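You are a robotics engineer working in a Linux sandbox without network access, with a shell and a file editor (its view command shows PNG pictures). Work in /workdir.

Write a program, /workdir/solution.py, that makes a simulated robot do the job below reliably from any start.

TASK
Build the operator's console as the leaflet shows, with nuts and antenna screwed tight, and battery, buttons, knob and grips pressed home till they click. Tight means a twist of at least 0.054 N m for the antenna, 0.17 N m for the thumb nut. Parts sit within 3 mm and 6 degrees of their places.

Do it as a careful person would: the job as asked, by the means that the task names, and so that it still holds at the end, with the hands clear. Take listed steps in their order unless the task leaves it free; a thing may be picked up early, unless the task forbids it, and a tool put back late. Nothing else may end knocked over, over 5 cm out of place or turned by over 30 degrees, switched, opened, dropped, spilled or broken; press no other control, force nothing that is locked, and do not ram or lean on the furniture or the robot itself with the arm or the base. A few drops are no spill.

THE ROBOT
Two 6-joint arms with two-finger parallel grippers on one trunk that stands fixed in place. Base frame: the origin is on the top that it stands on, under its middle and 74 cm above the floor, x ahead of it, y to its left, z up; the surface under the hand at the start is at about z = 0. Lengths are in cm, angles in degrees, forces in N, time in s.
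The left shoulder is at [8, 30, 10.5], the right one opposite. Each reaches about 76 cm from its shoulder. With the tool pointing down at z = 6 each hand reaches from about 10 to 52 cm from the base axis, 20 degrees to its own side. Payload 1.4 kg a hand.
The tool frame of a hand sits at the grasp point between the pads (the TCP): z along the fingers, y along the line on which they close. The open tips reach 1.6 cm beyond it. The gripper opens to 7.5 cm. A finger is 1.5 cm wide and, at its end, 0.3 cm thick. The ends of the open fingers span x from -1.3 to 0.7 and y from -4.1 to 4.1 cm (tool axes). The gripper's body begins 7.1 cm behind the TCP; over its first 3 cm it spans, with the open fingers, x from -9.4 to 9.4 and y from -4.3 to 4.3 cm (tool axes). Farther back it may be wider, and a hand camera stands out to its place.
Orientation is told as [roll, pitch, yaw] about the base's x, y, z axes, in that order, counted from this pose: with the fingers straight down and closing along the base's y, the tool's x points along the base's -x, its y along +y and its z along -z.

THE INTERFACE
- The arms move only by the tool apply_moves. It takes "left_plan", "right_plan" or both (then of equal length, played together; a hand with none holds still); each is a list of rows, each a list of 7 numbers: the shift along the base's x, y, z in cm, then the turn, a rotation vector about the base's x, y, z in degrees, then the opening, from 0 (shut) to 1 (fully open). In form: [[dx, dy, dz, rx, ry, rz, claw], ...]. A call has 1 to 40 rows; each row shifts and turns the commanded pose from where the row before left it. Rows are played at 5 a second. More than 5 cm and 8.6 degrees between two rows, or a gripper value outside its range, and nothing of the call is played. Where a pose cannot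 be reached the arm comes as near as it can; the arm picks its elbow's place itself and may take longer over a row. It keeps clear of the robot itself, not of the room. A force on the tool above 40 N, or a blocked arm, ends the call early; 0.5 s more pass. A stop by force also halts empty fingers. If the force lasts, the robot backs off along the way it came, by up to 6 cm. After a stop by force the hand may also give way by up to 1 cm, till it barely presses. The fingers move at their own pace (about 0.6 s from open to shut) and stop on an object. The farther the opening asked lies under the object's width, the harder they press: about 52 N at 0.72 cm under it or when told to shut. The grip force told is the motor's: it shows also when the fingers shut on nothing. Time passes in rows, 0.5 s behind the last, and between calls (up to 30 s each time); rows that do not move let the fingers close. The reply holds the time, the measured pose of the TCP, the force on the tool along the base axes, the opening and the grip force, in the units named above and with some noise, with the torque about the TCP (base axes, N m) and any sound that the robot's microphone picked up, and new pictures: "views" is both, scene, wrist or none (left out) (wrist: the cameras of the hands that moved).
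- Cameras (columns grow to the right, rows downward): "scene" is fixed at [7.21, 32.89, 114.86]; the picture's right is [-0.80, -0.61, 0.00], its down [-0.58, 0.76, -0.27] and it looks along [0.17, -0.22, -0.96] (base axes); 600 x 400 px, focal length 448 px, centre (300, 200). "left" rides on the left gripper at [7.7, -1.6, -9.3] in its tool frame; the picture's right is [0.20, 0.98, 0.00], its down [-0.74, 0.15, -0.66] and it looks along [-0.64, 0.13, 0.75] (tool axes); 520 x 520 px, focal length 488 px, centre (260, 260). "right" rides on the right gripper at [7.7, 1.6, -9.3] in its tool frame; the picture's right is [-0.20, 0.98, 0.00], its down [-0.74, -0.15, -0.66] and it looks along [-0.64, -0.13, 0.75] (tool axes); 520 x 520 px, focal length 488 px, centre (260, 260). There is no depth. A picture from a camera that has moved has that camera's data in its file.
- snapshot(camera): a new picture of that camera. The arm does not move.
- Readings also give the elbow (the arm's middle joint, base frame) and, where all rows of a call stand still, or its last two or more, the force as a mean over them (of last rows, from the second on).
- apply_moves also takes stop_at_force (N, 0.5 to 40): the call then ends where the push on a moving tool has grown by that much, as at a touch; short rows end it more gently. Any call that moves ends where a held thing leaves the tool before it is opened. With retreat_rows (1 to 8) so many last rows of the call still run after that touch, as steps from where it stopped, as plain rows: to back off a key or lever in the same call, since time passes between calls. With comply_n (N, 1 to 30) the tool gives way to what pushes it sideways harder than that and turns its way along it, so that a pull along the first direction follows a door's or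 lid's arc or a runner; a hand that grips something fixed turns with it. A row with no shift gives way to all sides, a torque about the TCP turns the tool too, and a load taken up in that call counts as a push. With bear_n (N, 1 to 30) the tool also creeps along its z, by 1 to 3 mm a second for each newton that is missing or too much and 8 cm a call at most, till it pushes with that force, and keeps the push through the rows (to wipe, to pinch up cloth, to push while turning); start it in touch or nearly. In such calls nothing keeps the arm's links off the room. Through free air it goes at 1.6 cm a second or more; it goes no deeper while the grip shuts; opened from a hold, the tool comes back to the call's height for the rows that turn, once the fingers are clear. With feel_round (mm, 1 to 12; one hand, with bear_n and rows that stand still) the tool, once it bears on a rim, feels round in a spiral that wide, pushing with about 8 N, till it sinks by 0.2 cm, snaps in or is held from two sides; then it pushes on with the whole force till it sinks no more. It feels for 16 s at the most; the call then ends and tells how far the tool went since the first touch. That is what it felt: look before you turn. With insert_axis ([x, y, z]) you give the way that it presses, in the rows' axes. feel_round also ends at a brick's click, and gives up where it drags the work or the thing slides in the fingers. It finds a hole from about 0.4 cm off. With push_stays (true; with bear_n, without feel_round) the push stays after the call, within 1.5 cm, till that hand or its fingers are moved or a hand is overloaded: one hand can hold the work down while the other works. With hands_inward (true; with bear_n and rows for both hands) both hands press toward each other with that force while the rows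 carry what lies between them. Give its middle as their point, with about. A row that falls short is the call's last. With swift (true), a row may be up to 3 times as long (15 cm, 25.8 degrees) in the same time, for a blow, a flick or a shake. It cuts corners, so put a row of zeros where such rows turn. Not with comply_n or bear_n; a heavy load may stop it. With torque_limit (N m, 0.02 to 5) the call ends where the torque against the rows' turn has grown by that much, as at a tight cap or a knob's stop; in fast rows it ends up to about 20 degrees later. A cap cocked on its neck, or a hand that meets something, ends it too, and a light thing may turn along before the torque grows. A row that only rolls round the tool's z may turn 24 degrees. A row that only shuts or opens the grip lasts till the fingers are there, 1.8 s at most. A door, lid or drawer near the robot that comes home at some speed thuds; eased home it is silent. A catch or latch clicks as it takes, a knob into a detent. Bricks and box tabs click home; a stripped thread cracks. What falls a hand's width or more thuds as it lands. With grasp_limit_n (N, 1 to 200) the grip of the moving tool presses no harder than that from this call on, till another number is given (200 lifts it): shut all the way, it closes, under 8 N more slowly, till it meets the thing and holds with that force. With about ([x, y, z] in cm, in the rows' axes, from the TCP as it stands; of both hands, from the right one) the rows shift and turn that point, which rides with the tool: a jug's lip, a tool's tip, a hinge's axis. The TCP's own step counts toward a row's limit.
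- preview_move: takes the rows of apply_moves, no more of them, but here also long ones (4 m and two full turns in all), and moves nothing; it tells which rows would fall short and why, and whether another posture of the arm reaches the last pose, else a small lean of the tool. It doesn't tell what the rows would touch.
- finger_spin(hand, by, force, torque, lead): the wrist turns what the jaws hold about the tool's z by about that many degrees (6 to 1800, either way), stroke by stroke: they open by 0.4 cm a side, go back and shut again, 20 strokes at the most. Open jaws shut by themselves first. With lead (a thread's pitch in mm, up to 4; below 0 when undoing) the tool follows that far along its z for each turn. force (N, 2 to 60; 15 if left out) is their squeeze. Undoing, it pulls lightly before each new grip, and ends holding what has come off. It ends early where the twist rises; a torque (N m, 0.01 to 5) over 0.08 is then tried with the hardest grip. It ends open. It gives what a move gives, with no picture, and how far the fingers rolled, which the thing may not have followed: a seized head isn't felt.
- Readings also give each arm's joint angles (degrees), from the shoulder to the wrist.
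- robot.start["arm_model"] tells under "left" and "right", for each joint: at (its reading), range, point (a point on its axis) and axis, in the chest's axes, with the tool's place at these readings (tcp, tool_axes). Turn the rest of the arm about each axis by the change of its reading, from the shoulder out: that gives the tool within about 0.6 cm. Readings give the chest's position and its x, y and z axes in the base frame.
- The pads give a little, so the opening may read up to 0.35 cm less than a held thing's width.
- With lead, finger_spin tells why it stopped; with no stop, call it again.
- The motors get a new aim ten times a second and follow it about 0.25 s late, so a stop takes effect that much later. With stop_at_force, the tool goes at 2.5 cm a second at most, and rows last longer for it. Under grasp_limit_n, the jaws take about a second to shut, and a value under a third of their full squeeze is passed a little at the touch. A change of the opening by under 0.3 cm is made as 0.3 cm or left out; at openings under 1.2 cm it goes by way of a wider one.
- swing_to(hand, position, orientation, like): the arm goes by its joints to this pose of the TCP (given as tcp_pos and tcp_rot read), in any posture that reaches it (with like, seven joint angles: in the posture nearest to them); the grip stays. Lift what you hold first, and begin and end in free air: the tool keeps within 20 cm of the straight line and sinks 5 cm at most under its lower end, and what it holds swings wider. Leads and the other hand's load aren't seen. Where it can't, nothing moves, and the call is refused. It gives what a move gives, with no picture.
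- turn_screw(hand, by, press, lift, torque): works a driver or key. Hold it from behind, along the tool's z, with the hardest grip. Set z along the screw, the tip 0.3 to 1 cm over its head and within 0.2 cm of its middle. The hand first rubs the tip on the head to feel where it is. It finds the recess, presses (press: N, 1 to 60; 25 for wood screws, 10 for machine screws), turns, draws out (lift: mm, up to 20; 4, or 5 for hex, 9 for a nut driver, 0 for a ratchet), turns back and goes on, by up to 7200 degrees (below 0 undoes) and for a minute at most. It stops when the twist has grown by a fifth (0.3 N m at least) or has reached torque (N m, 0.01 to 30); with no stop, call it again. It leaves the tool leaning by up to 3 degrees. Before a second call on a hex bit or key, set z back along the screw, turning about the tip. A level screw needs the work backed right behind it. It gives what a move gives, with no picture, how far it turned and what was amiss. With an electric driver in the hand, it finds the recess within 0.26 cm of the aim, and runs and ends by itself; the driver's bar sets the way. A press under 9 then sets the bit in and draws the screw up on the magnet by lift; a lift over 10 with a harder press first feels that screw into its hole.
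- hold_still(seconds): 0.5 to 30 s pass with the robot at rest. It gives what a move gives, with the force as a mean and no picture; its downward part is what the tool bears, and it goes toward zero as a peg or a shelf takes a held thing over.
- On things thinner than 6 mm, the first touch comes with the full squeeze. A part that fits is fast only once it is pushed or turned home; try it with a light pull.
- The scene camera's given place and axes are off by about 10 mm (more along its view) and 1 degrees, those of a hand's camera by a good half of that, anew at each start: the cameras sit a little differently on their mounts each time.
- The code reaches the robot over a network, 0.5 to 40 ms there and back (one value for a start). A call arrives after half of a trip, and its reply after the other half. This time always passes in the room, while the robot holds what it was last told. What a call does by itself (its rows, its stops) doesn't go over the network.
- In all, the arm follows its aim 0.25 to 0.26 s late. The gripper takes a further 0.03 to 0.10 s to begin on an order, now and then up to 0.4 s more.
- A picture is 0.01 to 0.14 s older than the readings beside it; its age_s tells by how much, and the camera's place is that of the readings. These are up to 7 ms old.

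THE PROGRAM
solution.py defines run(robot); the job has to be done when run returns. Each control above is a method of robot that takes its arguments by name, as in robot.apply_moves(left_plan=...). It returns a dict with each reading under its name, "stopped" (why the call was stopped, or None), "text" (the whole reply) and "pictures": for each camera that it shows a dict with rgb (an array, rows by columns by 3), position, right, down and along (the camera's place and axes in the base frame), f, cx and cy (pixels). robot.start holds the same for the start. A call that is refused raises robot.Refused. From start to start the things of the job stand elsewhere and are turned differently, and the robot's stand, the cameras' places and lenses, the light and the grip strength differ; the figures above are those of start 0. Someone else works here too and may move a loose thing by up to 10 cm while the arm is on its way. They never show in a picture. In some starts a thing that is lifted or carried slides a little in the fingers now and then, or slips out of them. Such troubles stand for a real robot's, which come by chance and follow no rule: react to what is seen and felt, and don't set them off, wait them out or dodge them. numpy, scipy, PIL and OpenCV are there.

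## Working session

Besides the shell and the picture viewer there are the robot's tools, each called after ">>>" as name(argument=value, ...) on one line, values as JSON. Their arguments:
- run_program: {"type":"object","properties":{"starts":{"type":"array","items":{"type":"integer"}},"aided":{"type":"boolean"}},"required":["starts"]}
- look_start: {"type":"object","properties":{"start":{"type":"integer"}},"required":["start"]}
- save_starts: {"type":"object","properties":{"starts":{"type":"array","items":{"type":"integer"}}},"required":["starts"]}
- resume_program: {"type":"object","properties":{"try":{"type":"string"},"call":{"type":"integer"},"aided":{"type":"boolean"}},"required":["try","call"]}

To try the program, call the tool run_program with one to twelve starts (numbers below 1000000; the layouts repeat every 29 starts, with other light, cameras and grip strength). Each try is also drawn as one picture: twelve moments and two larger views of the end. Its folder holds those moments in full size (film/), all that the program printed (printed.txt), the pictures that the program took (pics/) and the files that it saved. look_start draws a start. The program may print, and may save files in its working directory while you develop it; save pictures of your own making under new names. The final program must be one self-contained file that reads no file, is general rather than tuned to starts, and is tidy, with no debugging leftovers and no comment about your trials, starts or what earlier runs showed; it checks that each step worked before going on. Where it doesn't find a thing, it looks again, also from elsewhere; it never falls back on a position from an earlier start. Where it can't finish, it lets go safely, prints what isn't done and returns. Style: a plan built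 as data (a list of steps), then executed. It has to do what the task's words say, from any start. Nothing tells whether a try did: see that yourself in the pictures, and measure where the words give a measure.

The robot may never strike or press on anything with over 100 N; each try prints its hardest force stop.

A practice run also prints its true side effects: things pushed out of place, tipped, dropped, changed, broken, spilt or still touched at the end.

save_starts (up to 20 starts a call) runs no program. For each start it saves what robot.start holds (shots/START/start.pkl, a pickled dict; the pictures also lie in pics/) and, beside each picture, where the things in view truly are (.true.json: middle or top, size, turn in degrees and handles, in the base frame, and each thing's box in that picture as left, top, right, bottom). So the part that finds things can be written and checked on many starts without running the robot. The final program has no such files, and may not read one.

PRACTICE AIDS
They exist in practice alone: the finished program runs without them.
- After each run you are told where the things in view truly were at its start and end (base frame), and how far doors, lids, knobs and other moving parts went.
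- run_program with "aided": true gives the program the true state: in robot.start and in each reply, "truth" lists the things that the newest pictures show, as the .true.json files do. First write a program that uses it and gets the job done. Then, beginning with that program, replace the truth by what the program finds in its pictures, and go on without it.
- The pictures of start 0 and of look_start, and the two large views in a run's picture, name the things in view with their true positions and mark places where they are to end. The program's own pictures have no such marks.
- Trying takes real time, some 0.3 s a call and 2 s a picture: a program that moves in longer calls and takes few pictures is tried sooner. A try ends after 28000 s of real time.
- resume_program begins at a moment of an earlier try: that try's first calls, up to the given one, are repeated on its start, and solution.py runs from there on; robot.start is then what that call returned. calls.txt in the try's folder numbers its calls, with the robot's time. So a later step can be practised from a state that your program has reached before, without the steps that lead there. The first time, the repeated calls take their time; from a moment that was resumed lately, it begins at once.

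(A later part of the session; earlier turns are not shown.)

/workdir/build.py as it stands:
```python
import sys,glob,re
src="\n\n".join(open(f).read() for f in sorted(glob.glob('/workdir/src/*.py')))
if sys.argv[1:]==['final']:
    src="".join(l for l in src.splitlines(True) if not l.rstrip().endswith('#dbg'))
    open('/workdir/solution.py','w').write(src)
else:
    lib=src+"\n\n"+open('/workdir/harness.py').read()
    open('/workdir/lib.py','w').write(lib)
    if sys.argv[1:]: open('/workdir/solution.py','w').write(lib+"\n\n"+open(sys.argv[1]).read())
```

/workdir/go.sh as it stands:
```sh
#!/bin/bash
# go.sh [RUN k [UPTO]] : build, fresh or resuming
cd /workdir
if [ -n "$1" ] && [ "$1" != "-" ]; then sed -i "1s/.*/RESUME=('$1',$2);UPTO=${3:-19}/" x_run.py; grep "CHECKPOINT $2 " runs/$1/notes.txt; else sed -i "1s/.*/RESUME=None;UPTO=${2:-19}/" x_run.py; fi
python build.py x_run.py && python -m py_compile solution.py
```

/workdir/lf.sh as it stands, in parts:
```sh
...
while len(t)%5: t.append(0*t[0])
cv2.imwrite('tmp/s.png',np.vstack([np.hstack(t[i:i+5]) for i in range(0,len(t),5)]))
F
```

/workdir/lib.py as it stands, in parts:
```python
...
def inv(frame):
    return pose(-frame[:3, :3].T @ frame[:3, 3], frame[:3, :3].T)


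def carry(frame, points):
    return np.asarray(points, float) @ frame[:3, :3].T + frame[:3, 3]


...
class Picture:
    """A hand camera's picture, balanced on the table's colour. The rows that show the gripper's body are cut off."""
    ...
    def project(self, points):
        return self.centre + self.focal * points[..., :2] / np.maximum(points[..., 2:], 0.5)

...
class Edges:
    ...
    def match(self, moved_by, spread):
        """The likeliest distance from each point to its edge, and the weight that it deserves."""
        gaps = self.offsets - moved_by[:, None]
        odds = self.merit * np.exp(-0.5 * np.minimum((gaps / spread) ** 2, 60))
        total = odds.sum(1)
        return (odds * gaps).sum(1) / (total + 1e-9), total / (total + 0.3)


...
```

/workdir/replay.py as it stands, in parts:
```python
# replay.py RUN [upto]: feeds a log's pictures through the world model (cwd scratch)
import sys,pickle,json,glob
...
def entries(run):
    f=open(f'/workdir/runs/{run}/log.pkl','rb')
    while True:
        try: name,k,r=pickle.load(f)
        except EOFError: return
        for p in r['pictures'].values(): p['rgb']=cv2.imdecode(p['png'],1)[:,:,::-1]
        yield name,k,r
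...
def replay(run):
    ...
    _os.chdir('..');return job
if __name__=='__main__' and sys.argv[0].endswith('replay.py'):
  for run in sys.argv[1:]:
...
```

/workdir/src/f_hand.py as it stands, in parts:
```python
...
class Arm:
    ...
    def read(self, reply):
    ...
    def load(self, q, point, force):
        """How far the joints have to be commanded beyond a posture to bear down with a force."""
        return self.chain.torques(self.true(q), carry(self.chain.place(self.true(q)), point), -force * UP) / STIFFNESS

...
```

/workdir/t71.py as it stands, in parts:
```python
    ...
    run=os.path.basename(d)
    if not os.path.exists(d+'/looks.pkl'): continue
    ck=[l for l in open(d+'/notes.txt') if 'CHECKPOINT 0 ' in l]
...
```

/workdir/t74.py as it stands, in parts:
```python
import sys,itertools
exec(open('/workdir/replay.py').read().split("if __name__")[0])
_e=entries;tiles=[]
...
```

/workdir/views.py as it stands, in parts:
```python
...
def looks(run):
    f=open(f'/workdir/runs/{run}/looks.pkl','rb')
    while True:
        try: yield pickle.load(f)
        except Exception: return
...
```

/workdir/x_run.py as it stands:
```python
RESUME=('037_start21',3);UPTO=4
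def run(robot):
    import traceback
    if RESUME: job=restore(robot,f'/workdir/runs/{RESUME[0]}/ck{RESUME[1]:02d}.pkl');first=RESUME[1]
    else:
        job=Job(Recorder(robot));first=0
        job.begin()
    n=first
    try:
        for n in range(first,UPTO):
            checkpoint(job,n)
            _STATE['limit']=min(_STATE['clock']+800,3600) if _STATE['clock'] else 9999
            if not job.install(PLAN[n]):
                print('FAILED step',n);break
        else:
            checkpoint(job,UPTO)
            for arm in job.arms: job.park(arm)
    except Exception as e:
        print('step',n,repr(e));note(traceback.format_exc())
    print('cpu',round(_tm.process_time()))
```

>>> run_program(starts=[1,18,22,3,25,6], aided=true)

```text
start 1: the program ran to its end; ended at 334 s after 198 calls; force stops 0; side effects: none; picture: runs/039_start1/film.png
truly, at the start (base frame, cm): circuit board middle [33.3, -39.6, 2.1], turned -67.0 degrees; face panel middle [44.3, 20.6, 1.0], turned -85.0 degrees; radio module middle [43.6, -11.7, 2.3], turned -140.0 degrees; joystick module middle [31.0, 15.0, 3.6], turned 50.0 degrees; dust boot middle [14.8, -17.2, 1.0], turned -149.0 degrees; joystick module middle [12.3, -10.6, 3.6], turned -162.0 degrees; dust boot middle [50.7, -18.8, 1.0], turned 156.0 degrees; battery middle [19.3, 14.8, 1.2], turned 48.0 degrees; antenna middle [50.6, -42.2, 3.1], turned -110.0 degrees; ball grip middle [14.3, 26.8, 1.4], turned -102.0 degrees; thumb nut middle [32.1, 30.8, 0.8], turned -39.0 degrees; ball grip middle [35.3, -56.2, 1.4], turned 130.0 degrees; thumb nut middle [12.5, -48.7, 0.8], turned -42.0 degrees; green button middle [51.7, -61.2, 0.7], turned -153.0 degrees; yellow button middle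 [31.0, 20.3, 0.7], turned 178.0 degrees; blue button middle [19.6, -43.3, 0.7], turned -123.0 degrees
truly, at the end (base frame, cm): circuit board middle [33.3, -39.6, 2.1], turned -67.0 degrees; face panel middle [44.3, 20.6, 1.0], turned -85.0 degrees; radio module middle [45.5, -39.3, 1.5], turned 118.0 degrees; joystick module middle [31.0, 15.0, 3.6], turned 50.0 degrees; dust boot middle [14.8, -17.2, 1.0], turned -149.0 degrees; joystick module middle [14.3, -0.7, 1.7], turned 78.0 degrees; dust boot middle [50.7, -18.8, 1.0], turned 156.0 degrees; battery middle [19.3, 14.8, 1.2], turned 48.0 degrees; antenna middle [51.7, -32.1, 0.6], turned -86.0 degrees; ball grip middle [14.3, 26.8, 1.4], turned -102.0 degrees; thumb nut middle [32.1, 30.8, 0.8], turned -39.0 degrees; ball grip middle [37.1, -44.2, 1.3], turned -174.0 degrees; thumb nut middle [5.6, -48.7, 0.8], turned -46.0 degrees; green button middle [51.7, -61.2, 0.7], turned -153.0 degrees; yellow button middle [31.0, 20.3, 0.7], turned 178.0 degrees; blue button middle [19.6, -43.3, 0.7], turned -123.0 degrees
cpu 63

start 18: the program ran to its end; ended at 366 s after 150 calls; force stops 0; side effects: none; picture: runs/039_start18/film.png
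truly, at the start (base frame, cm): circuit board middle [41.9, -3.7, 2.1], turned -94.0 degrees; face panel middle [56.3, 53.7, 1.0], turned 8.0 degrees; radio module middle [44.6, 36.2, 2.3], turned 93.0 degrees; joystick module middle [26.1, 54.9, 3.6], turned 135.0 degrees; dust boot middle [24.6, 47.8, 1.0], turned -15.0 degrees; joystick module middle [17.9, 1.2, 3.6], turned -80.0 degrees; dust boot middle [24.8, -14.0, 1.0], turned 37.0 degrees; battery middle [17.4, 26.4, 1.2], turned 73.0 degrees; antenna middle [36.7, -15.7, 3.1], turned -51.0 degrees; ball grip middle [29.6, 41.3, 1.4], turned -79.0 degrees; thumb nut middle [18.6, 19.6, 0.8], turned 140.0 degrees; ball grip middle [52.7, -25.3, 1.4], turned -17.0 degrees; thumb nut middle [19.9, 11.8, 0.8], turned 157.0 degrees; green button middle [25.0, -27.2, 0.7], turned 23.0 degrees; yellow button middle [4.8, 46.1, 0.7], turned 88.0 degrees; blue button middle [43.3, 5.6, 0.7], turned -28.0 degrees
truly, at the end (base frame, cm): circuit board middle [41.9, -3.7, 2.1], turned -94.0 degrees; face panel middle [56.3, 53.7, 1.0], turned 8.0 degrees; radio module middle [34.9, 44.8, 1.2], turned 139.0 degrees; joystick module middle [17.9, 1.2, 3.6], turned -80.0 degrees; dust boot middle [24.8, -14.0, 1.0], turned 37.0 degrees; battery middle [17.4, 26.4, 1.2], turned 73.0 degrees; antenna middle [12.9, -10.6, 0.6], turned -164.0 degrees; ball grip middle [38.9, 41.2, 1.3], turned -79.0 degrees; thumb nut middle [18.6, 19.6, 0.8], turned 140.0 degrees; ball grip middle [52.7, -25.3, 1.4], turned -17.0 degrees; thumb nut middle [29.7, -5.2, 1.0], turned -106.0 degrees; green button middle [35.3, -22.1, 0.9], turned -56.0 degrees; blue button middle [43.3, 5.6, 0.7], turned -28.0 degrees; white button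 middle [18.1, -3.3, 0.9], turned 170.0 degrees; dial knob middle [34.9, 48.4, 0.9], turned -103.0 degrees; stop button middle [19.8, -25.8, 1.2], turned 73.0 degrees
cpu 58

start 22: the program ran to its end; ended at 347 s after 132 calls; force stops 0; side effects: none; picture: runs/039_start22/film.png
truly, at the start (base frame, cm): circuit board middle [48.1, -24.3, 2.1], turned -91.0 degrees; face panel middle [48.1, 28.4, 1.0], turned 177.0 degrees; radio module middle [18.3, -15.1, 2.3], turned -45.0 degrees; joystick module middle [29.0, 22.5, 3.6], turned -143.0 degrees; dust boot middle [17.0, 11.8, 1.0], turned -35.0 degrees; joystick module middle [25.6, -26.6, 3.6], turned 150.0 degrees; dust boot middle [33.0, -54.1, 1.0], turned -42.0 degrees; battery middle [50.6, -6.9, 1.2], turned -156.0 degrees; antenna middle [31.7, -41.8, 3.1], turned -68.0 degrees; thumb nut middle [43.4, -14.7, 0.8], turned 108.0 degrees; ball grip middle [16.4, -26.7, 1.4], turned 143.0 degrees; thumb nut middle [6.7, -5.2, 0.8], turned -4.0 degrees; green button middle [41.6, -49.0, 0.7], turned -159.0 degrees; yellow button middle [13.8, 20.2, 0.7], turned 100.0 degrees; blue button middle [32.5, -21.6, 0.7], turned 27.0 degrees; white button middle [28.8, 39.8, 0.7], turned -171.0 degrees
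truly, at the end (base frame, cm): circuit board middle [48.1, -24.3, 2.1], turned -91.0 degrees; face panel middle [48.1, 28.4, 1.0], turned 177.0 degrees; radio module middle [23.7, -31.1, 2.3], turned -89.0 degrees; joystick module middle [29.0, 22.5, 3.6], turned -143.0 degrees; dust boot middle [17.0, 11.8, 1.0], turned -35.0 degrees; joystick module middle [13.0, -2.8, 1.7], turned 77.0 degrees; dust boot middle [16.2, -55.0, 1.2], turned -25.0 degrees; battery middle [28.3, -46.8, 1.4], turned 116.0 degrees; antenna middle [29.6, -43.7, 0.6], turned 62.0 degrees; ball grip middle [14.1, 35.0, 1.4], turned -129.0 degrees; thumb nut middle [43.4, -14.7, 0.8], turned 108.0 degrees; thumb nut middle [6.7, -5.2, 0.8], turned -4.0 degrees; green button middle [26.8, -35.5, 0.9], turned -168.0 degrees; yellow button middle [13.8, 20.2, 0.7], turned 100.0 degrees; blue button middle [32.5, -21.6, 0.7], turned 27.0 degrees; white button middle [28.8, 39.8, 0.7], turned -171.0 degrees
cpu 64

start 3: the program ran to its end; ended at 332 s after 142 calls; force stops 0; side effects: none; picture: runs/039_start3/film.png
truly, at the start (base frame, cm): circuit board middle [47.7, -34.7, 2.1], turned -102.0 degrees; face panel middle [57.4, 24.9, 1.0], turned 19.0 degrees; radio module middle [45.8, -9.6, 2.3], turned 56.0 degrees; joystick module middle [30.3, 18.0, 3.6], turned 24.0 degrees; dust boot middle [49.9, -2.4, 1.0], turned 6.0 degrees; joystick module middle [12.4, -49.5, 3.6], turned 110.0 degrees; dust boot middle [16.7, -17.3, 1.0], turned -115.0 degrees; battery middle [10.5, 2.3, 1.2], turned -177.0 degrees; antenna middle [42.1, -49.1, 3.1], turned -115.0 degrees; ball grip middle [22.7, 21.8, 1.4], turned -12.0 degrees; thumb nut middle [17.5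, -6.1, 0.8], turned -4.0 degrees; ball grip middle [44.9, -58.5, 1.4], turned 9.0 degrees; thumb nut middle [53.0, -22.7, 0.8], turned 166.0 degrees; yellow button middle [44.9, 1.9, 0.7], turned 97.0 degrees; blue button middle [29.7, -38.8, 0.7], turned 28.0 degrees; white button middle [36.6, 10.8, 0.7], turned 41.0 degrees
truly, at the end (base frame, cm): circuit board middle [47.7, -34.7, 2.1], turned -102.0 degrees; face panel middle [57.4, 24.9, 1.0], turned 19.0 degrees; radio module middle [45.8, -9.6, 2.3], turned 56.0 degrees; joystick module middle [30.3, 18.0, 3.6], turned 24.0 degrees; dust boot middle [49.9, -2.4, 1.0], turned 6.0 degrees; dust boot middle [16.6, -17.3, 1.0], turned -118.0 degrees; battery middle [34.7, 4.0, 1.2], turned 142.0 degrees; antenna middle [36.5, -48.8, 0.6], turned -126.0 degrees; ball grip middle [22.7, 21.8, 1.4], turned -12.0 degrees; thumb nut middle [16.5, 1.9, 0.8], turned 96.0 degrees; ball grip middle [25.8, -35.2, 1.5], turned 9.0 degrees; thumb nut middle [53.0, -22.7, 0.8], turned 166.0 degrees; green button middle [14.7, -30.9, 0.7], turned -49.0 degrees; yellow button middle [44.9, 1.9, 0.7], turned 97.0 degrees; blue button middle [29.8, -38.6, 0.7], turned 26.0 degrees; white button middle [38.2, -41.8, 0.9], turned -64.0 degrees
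cpu 48

start 25: the program ran to its end; ended at 374 s after 147 calls; force stops 0; side effects: none; picture: runs/039_start25/film.png
truly, at the start (base frame, cm): circuit board middle [43.1, -17.8, 2.1], turned -86.0 degrees; face panel middle [56.3, 40.1, 1.0], turned -129.0 degrees; radio module middle [49.4, -6.3, 2.3], turned -32.0 degrees; joystick module middle [27.7, 20.9, 3.6], turned -21.0 degrees; dust boot middle [21.4, 21.2, 1.0], turned -93.0 degrees; joystick module middle [23.5, -28.9, 3.6], turned -102.0 degrees; dust boot middle [40.3, -29.6, 1.0], turned -50.0 degrees; battery middle [46.9, 5.0, 1.2], turned -89.0 degrees; antenna middle [51.8, -30.1, 3.1], turned -106.0 degrees; ball grip middle [14.2, 5.2, 1.4], turned 3.0 degrees; thumb nut middle [13.4, -0.6, 0.8], turned 137.0 degrees; ball grip middle [39.6, -35.2, 1.4], turned 12.0 degrees; thumb nut middle [27.7, -36.0, 0.8], turned -132.0 degrees; green button middle [13.1, -25.7, 0.7], turned 78.0 degrees; yellow button middle [35.7, 23.9, 0.7], turned -1.0 degrees; blue button middle [14.8, -17.1, 0.7], turned 6.0 degrees
truly, at the end (base frame, cm): circuit board middle [43.1, -17.8, 2.1], turned -86.0 degrees; face panel middle [56.3, 40.1, 1.0], turned -129.0 degrees; radio module middle [29.5, -45.5, 1.4], turned 156.0 degrees; joystick module middle [33.6, 46.6, 1.7], turned -28.0 degrees; dust boot middle [21.4, 21.2, 1.0], turned -93.0 degrees; joystick module middle [23.0, -28.8, 3.6], turned -107.0 degrees; dust boot middle [40.3, -29.6, 1.0], turned -50.0 degrees; battery middle [46.9, 5.0, 1.2], turned -89.0 degrees; antenna middle [39.6, -47.7, 0.6], turned 71.0 degrees; ball grip middle [14.2, 5.2, 1.4], turned 3.0 degrees; thumb nut middle [13.4, -0.6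, 0.8], turned 137.0 degrees; ball grip middle [33.4, -24.2, 1.3], turned -108.0 degrees; thumb nut middle [32.4, -47.4, 1.0], turned -121.0 degrees; green button middle [13.1, -25.7, 0.7], turned 78.0 degrees; yellow button middle [35.7, 23.9, 0.7], turned -1.0 degrees; blue button middle [14.8, -17.1, 0.7], turned 6.0 degrees
cpu 60

start 6: the program ran to its end; ended at 358 s after 150 calls; force stops 0; side effects: none; picture: runs/039_start6/film.png
truly, at the start (base frame, cm): circuit board middle [47.1, -13.8, 2.1], turned -104.0 degrees; face panel middle [56.7, 44.3, 1.0], turned -163.0 degrees; radio module middle [51.9, 3.7, 2.3], turned -137.0 degrees; joystick module middle [47.9, 17.3, 3.6], turned -58.0 degrees; dust boot middle [31.5, 36.9, 1.0], turned -4.0 degrees; dust boot middle [19.1, -30.6, 1.0], turned 77.0 degrees; battery middle [16.4, 14.2, 1.2], turned 45.0 degrees; antenna middle [48.8, -31.5, 3.1], turned -105.0 degrees; thumb nut middle [16.2, 32.2, 0.8], turned -100.0 degrees; ball grip middle [31.7, -28.3, 1.4], turned -15.0 degrees; thumb nut middle [22.3, -13.8, 0.8], turned -132.0 degrees; green button middle [51.8, -4.0, 0.7], turned -64.0 degrees; yellow button middle [50.7, 30.7, 0.7], turned -119.0 degrees; blue button middle [14.8, -7.7, 0.7], turned -152.0 degrees; white button middle [35.0, 30.4, 0.7], turned -11.0 degrees; dial knob middle [22.9, 39.8, 0.9], turned 110.0 degrees
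truly, at the end (base frame, cm): circuit board middle [47.1, -13.8, 2.1], turned -104.0 degrees; face panel middle [56.7, 44.3, 1.0], turned -163.0 degrees; radio module middle [45.6, 11.5, 1.5], turned -93.0 degrees; joystick module middle [40.6, 25.1, 1.7], turned -97.0 degrees; dust boot middle [31.5, 36.9, 1.0], turned -4.0 degrees; joystick module middle [32.1, -19.4, 3.6], turned -144.0 degrees; dust boot middle [19.1, -30.6, 1.0], turned 77.0 degrees; battery middle [15.8, 3.6, 1.2], turned -56.0 degrees; ball grip middle [31.5, 44.6, 1.4], turned -53.0 degrees; thumb nut middle [16.2, 32.2, 0.8], turned -100.0 degrees; ball grip middle [31.7, -28.3, 1.4], turned -15.0 degrees; thumb nut middle [16.7, 0.0, 1.0], turned -16.0 degrees; green button middle [51.8, -4.0, 0.7], turned -64.0 degrees; blue button middle [14.8, -7.7, 0.7], turned -152.0 degrees; white button middle [23.0, -17.1, 0.9], turned 116.0 degrees; dial knob middle [22.9, 39.8, 0.9], turned 110.0 degrees
cpu 68
```

```bash
cd /workdir; grep -h "LEAFLET\|TROUBLE" runs/039_*/notes.txt | cut -c1-150; cat > t75.py <<'E'
import sys,re,glob,pickle
exec(open('/workdir/replay.py').read().split("if __name__")[0])
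data=[]
for d in sorted(glob.glob('runs/039_start*')):
    run=d[5:];g=open(d+'/looks.pkl','rb');looks={}
    while True:
        try: x=pickle.load(g);looks[x['call']]=x
        except Exception: break
    log=list(entries(run));lines=open(d+'/notes.txt').read().split('\n')
    for l in lines:
        m=re.match(r'\[(\d+) \d+s\] TOSSED (.*) \[',l)
        if m: first=int(m[1])
        m=re.match(r'\[(\d+) \d+s\] SHOT (.*) (left|right) (\[.*\]) (\S+) (\S+)',l)
        if m:
            for c in range(first+1,int(m[1])+1):
                if c in looks and looks[c]['arm'] in log[c][2]['pictures']:
                    data.append(dict(run=run,call=c,name=m[2],centre=np.array(eval(m[4])),yaw=float(m[5]),tilt=float(m[6]),look=looks[c],pic=log[c][2]['pictures'][looks[c]['arm']],last=c==int(m[1])))
pickle.dump(data,open('tmp/lying.pkl','wb'));tiles=[]
for e in sorted((e for e in data if e['last']),key=lambda e:e['name']):
    P=Picture(e['pic'],list(e['look']['gain']));c=P.project(carry(inv(e['look']['camera']),e['centre']))
    im=(255*np.clip(P.smooth[:,:,::-1]/200,0,1)**0.7).astype(np.uint8);s=190 if e['name'][:3] in('joy','ant','rad','bat') else 95
    t=cv2.resize(cv2.getRectSubPix(im,(s,s),tuple(map(float,c))),(200,200),interpolation=cv2.INTER_CUBIC)
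    cv2.putText(t,f"{e['run'][9:]} {e['name'][:5]} {e['tilt']:.0f}",(2,14),0,.5,(0,0,255),1);tiles.append(t)
while len(tiles)%9: tiles.append(0*tiles[0])
cv2.imwrite('tmp/s.png',np.vstack([np.hstack(tiles[i:i+9]) for i in range(0,len(tiles),9)]));print(len(data))
E
./go.sh -; NOTES=/dev/null python t75.py
```

```text
[25 95s] LEAFLET [ 54.85  -9.99 -88.  ] dish True [ 57.54 -43.21  -3.52]
[88 222s] TROUBLE Trouble('the fingers have not taken the thumb nut properly') Traceback (most recent call last):
[185 309s] TROUBLE ValueError('min() iterable argument is empty') Traceback (most recent call last):
[195 330s] TROUBLE Trouble('the fingers have not taken the white button properly') Traceback (most recent call last):
[25 91s] LEAFLET [ 56.  16. -90.] dish True [ 59.4  -14.12  -5.09]
[74 208s] TROUBLE ValueError('min() iterable argument is empty') Traceback (most recent call last):
[27 107s] LEAFLET [ 56.17  -5.   -88.  ] dish True [ 55.96 -37.98   4.09]
[38 134s] TROUBLE ValueError('min() iterable argument is empty') Traceback (most recent call last):
[27 107s] LEAFLET [ 58.07   2.   -92.  ] dish True [ 59.21 -33.52 -10.93]
[133 344s] TROUBLE ValueError('min() iterable argument is empty') Traceback (most recent call last):
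[25 88s] LEAFLET [ 56.23 -21.99 -92.  ] dish True [ 54.35 -53.62 -17.65]
[54 141s] TROUBLE Trouble('the fingers have not taken the dust boot properly') Traceback (most recent call last):
[80 207s] TROUBLE ValueError('min() iterable argument is empty') Traceback (most recent call last):
[27 100s] LEAFLET [ 56.   8. -90.] dish True [ 58.75 -28.18  13.22]
99
```

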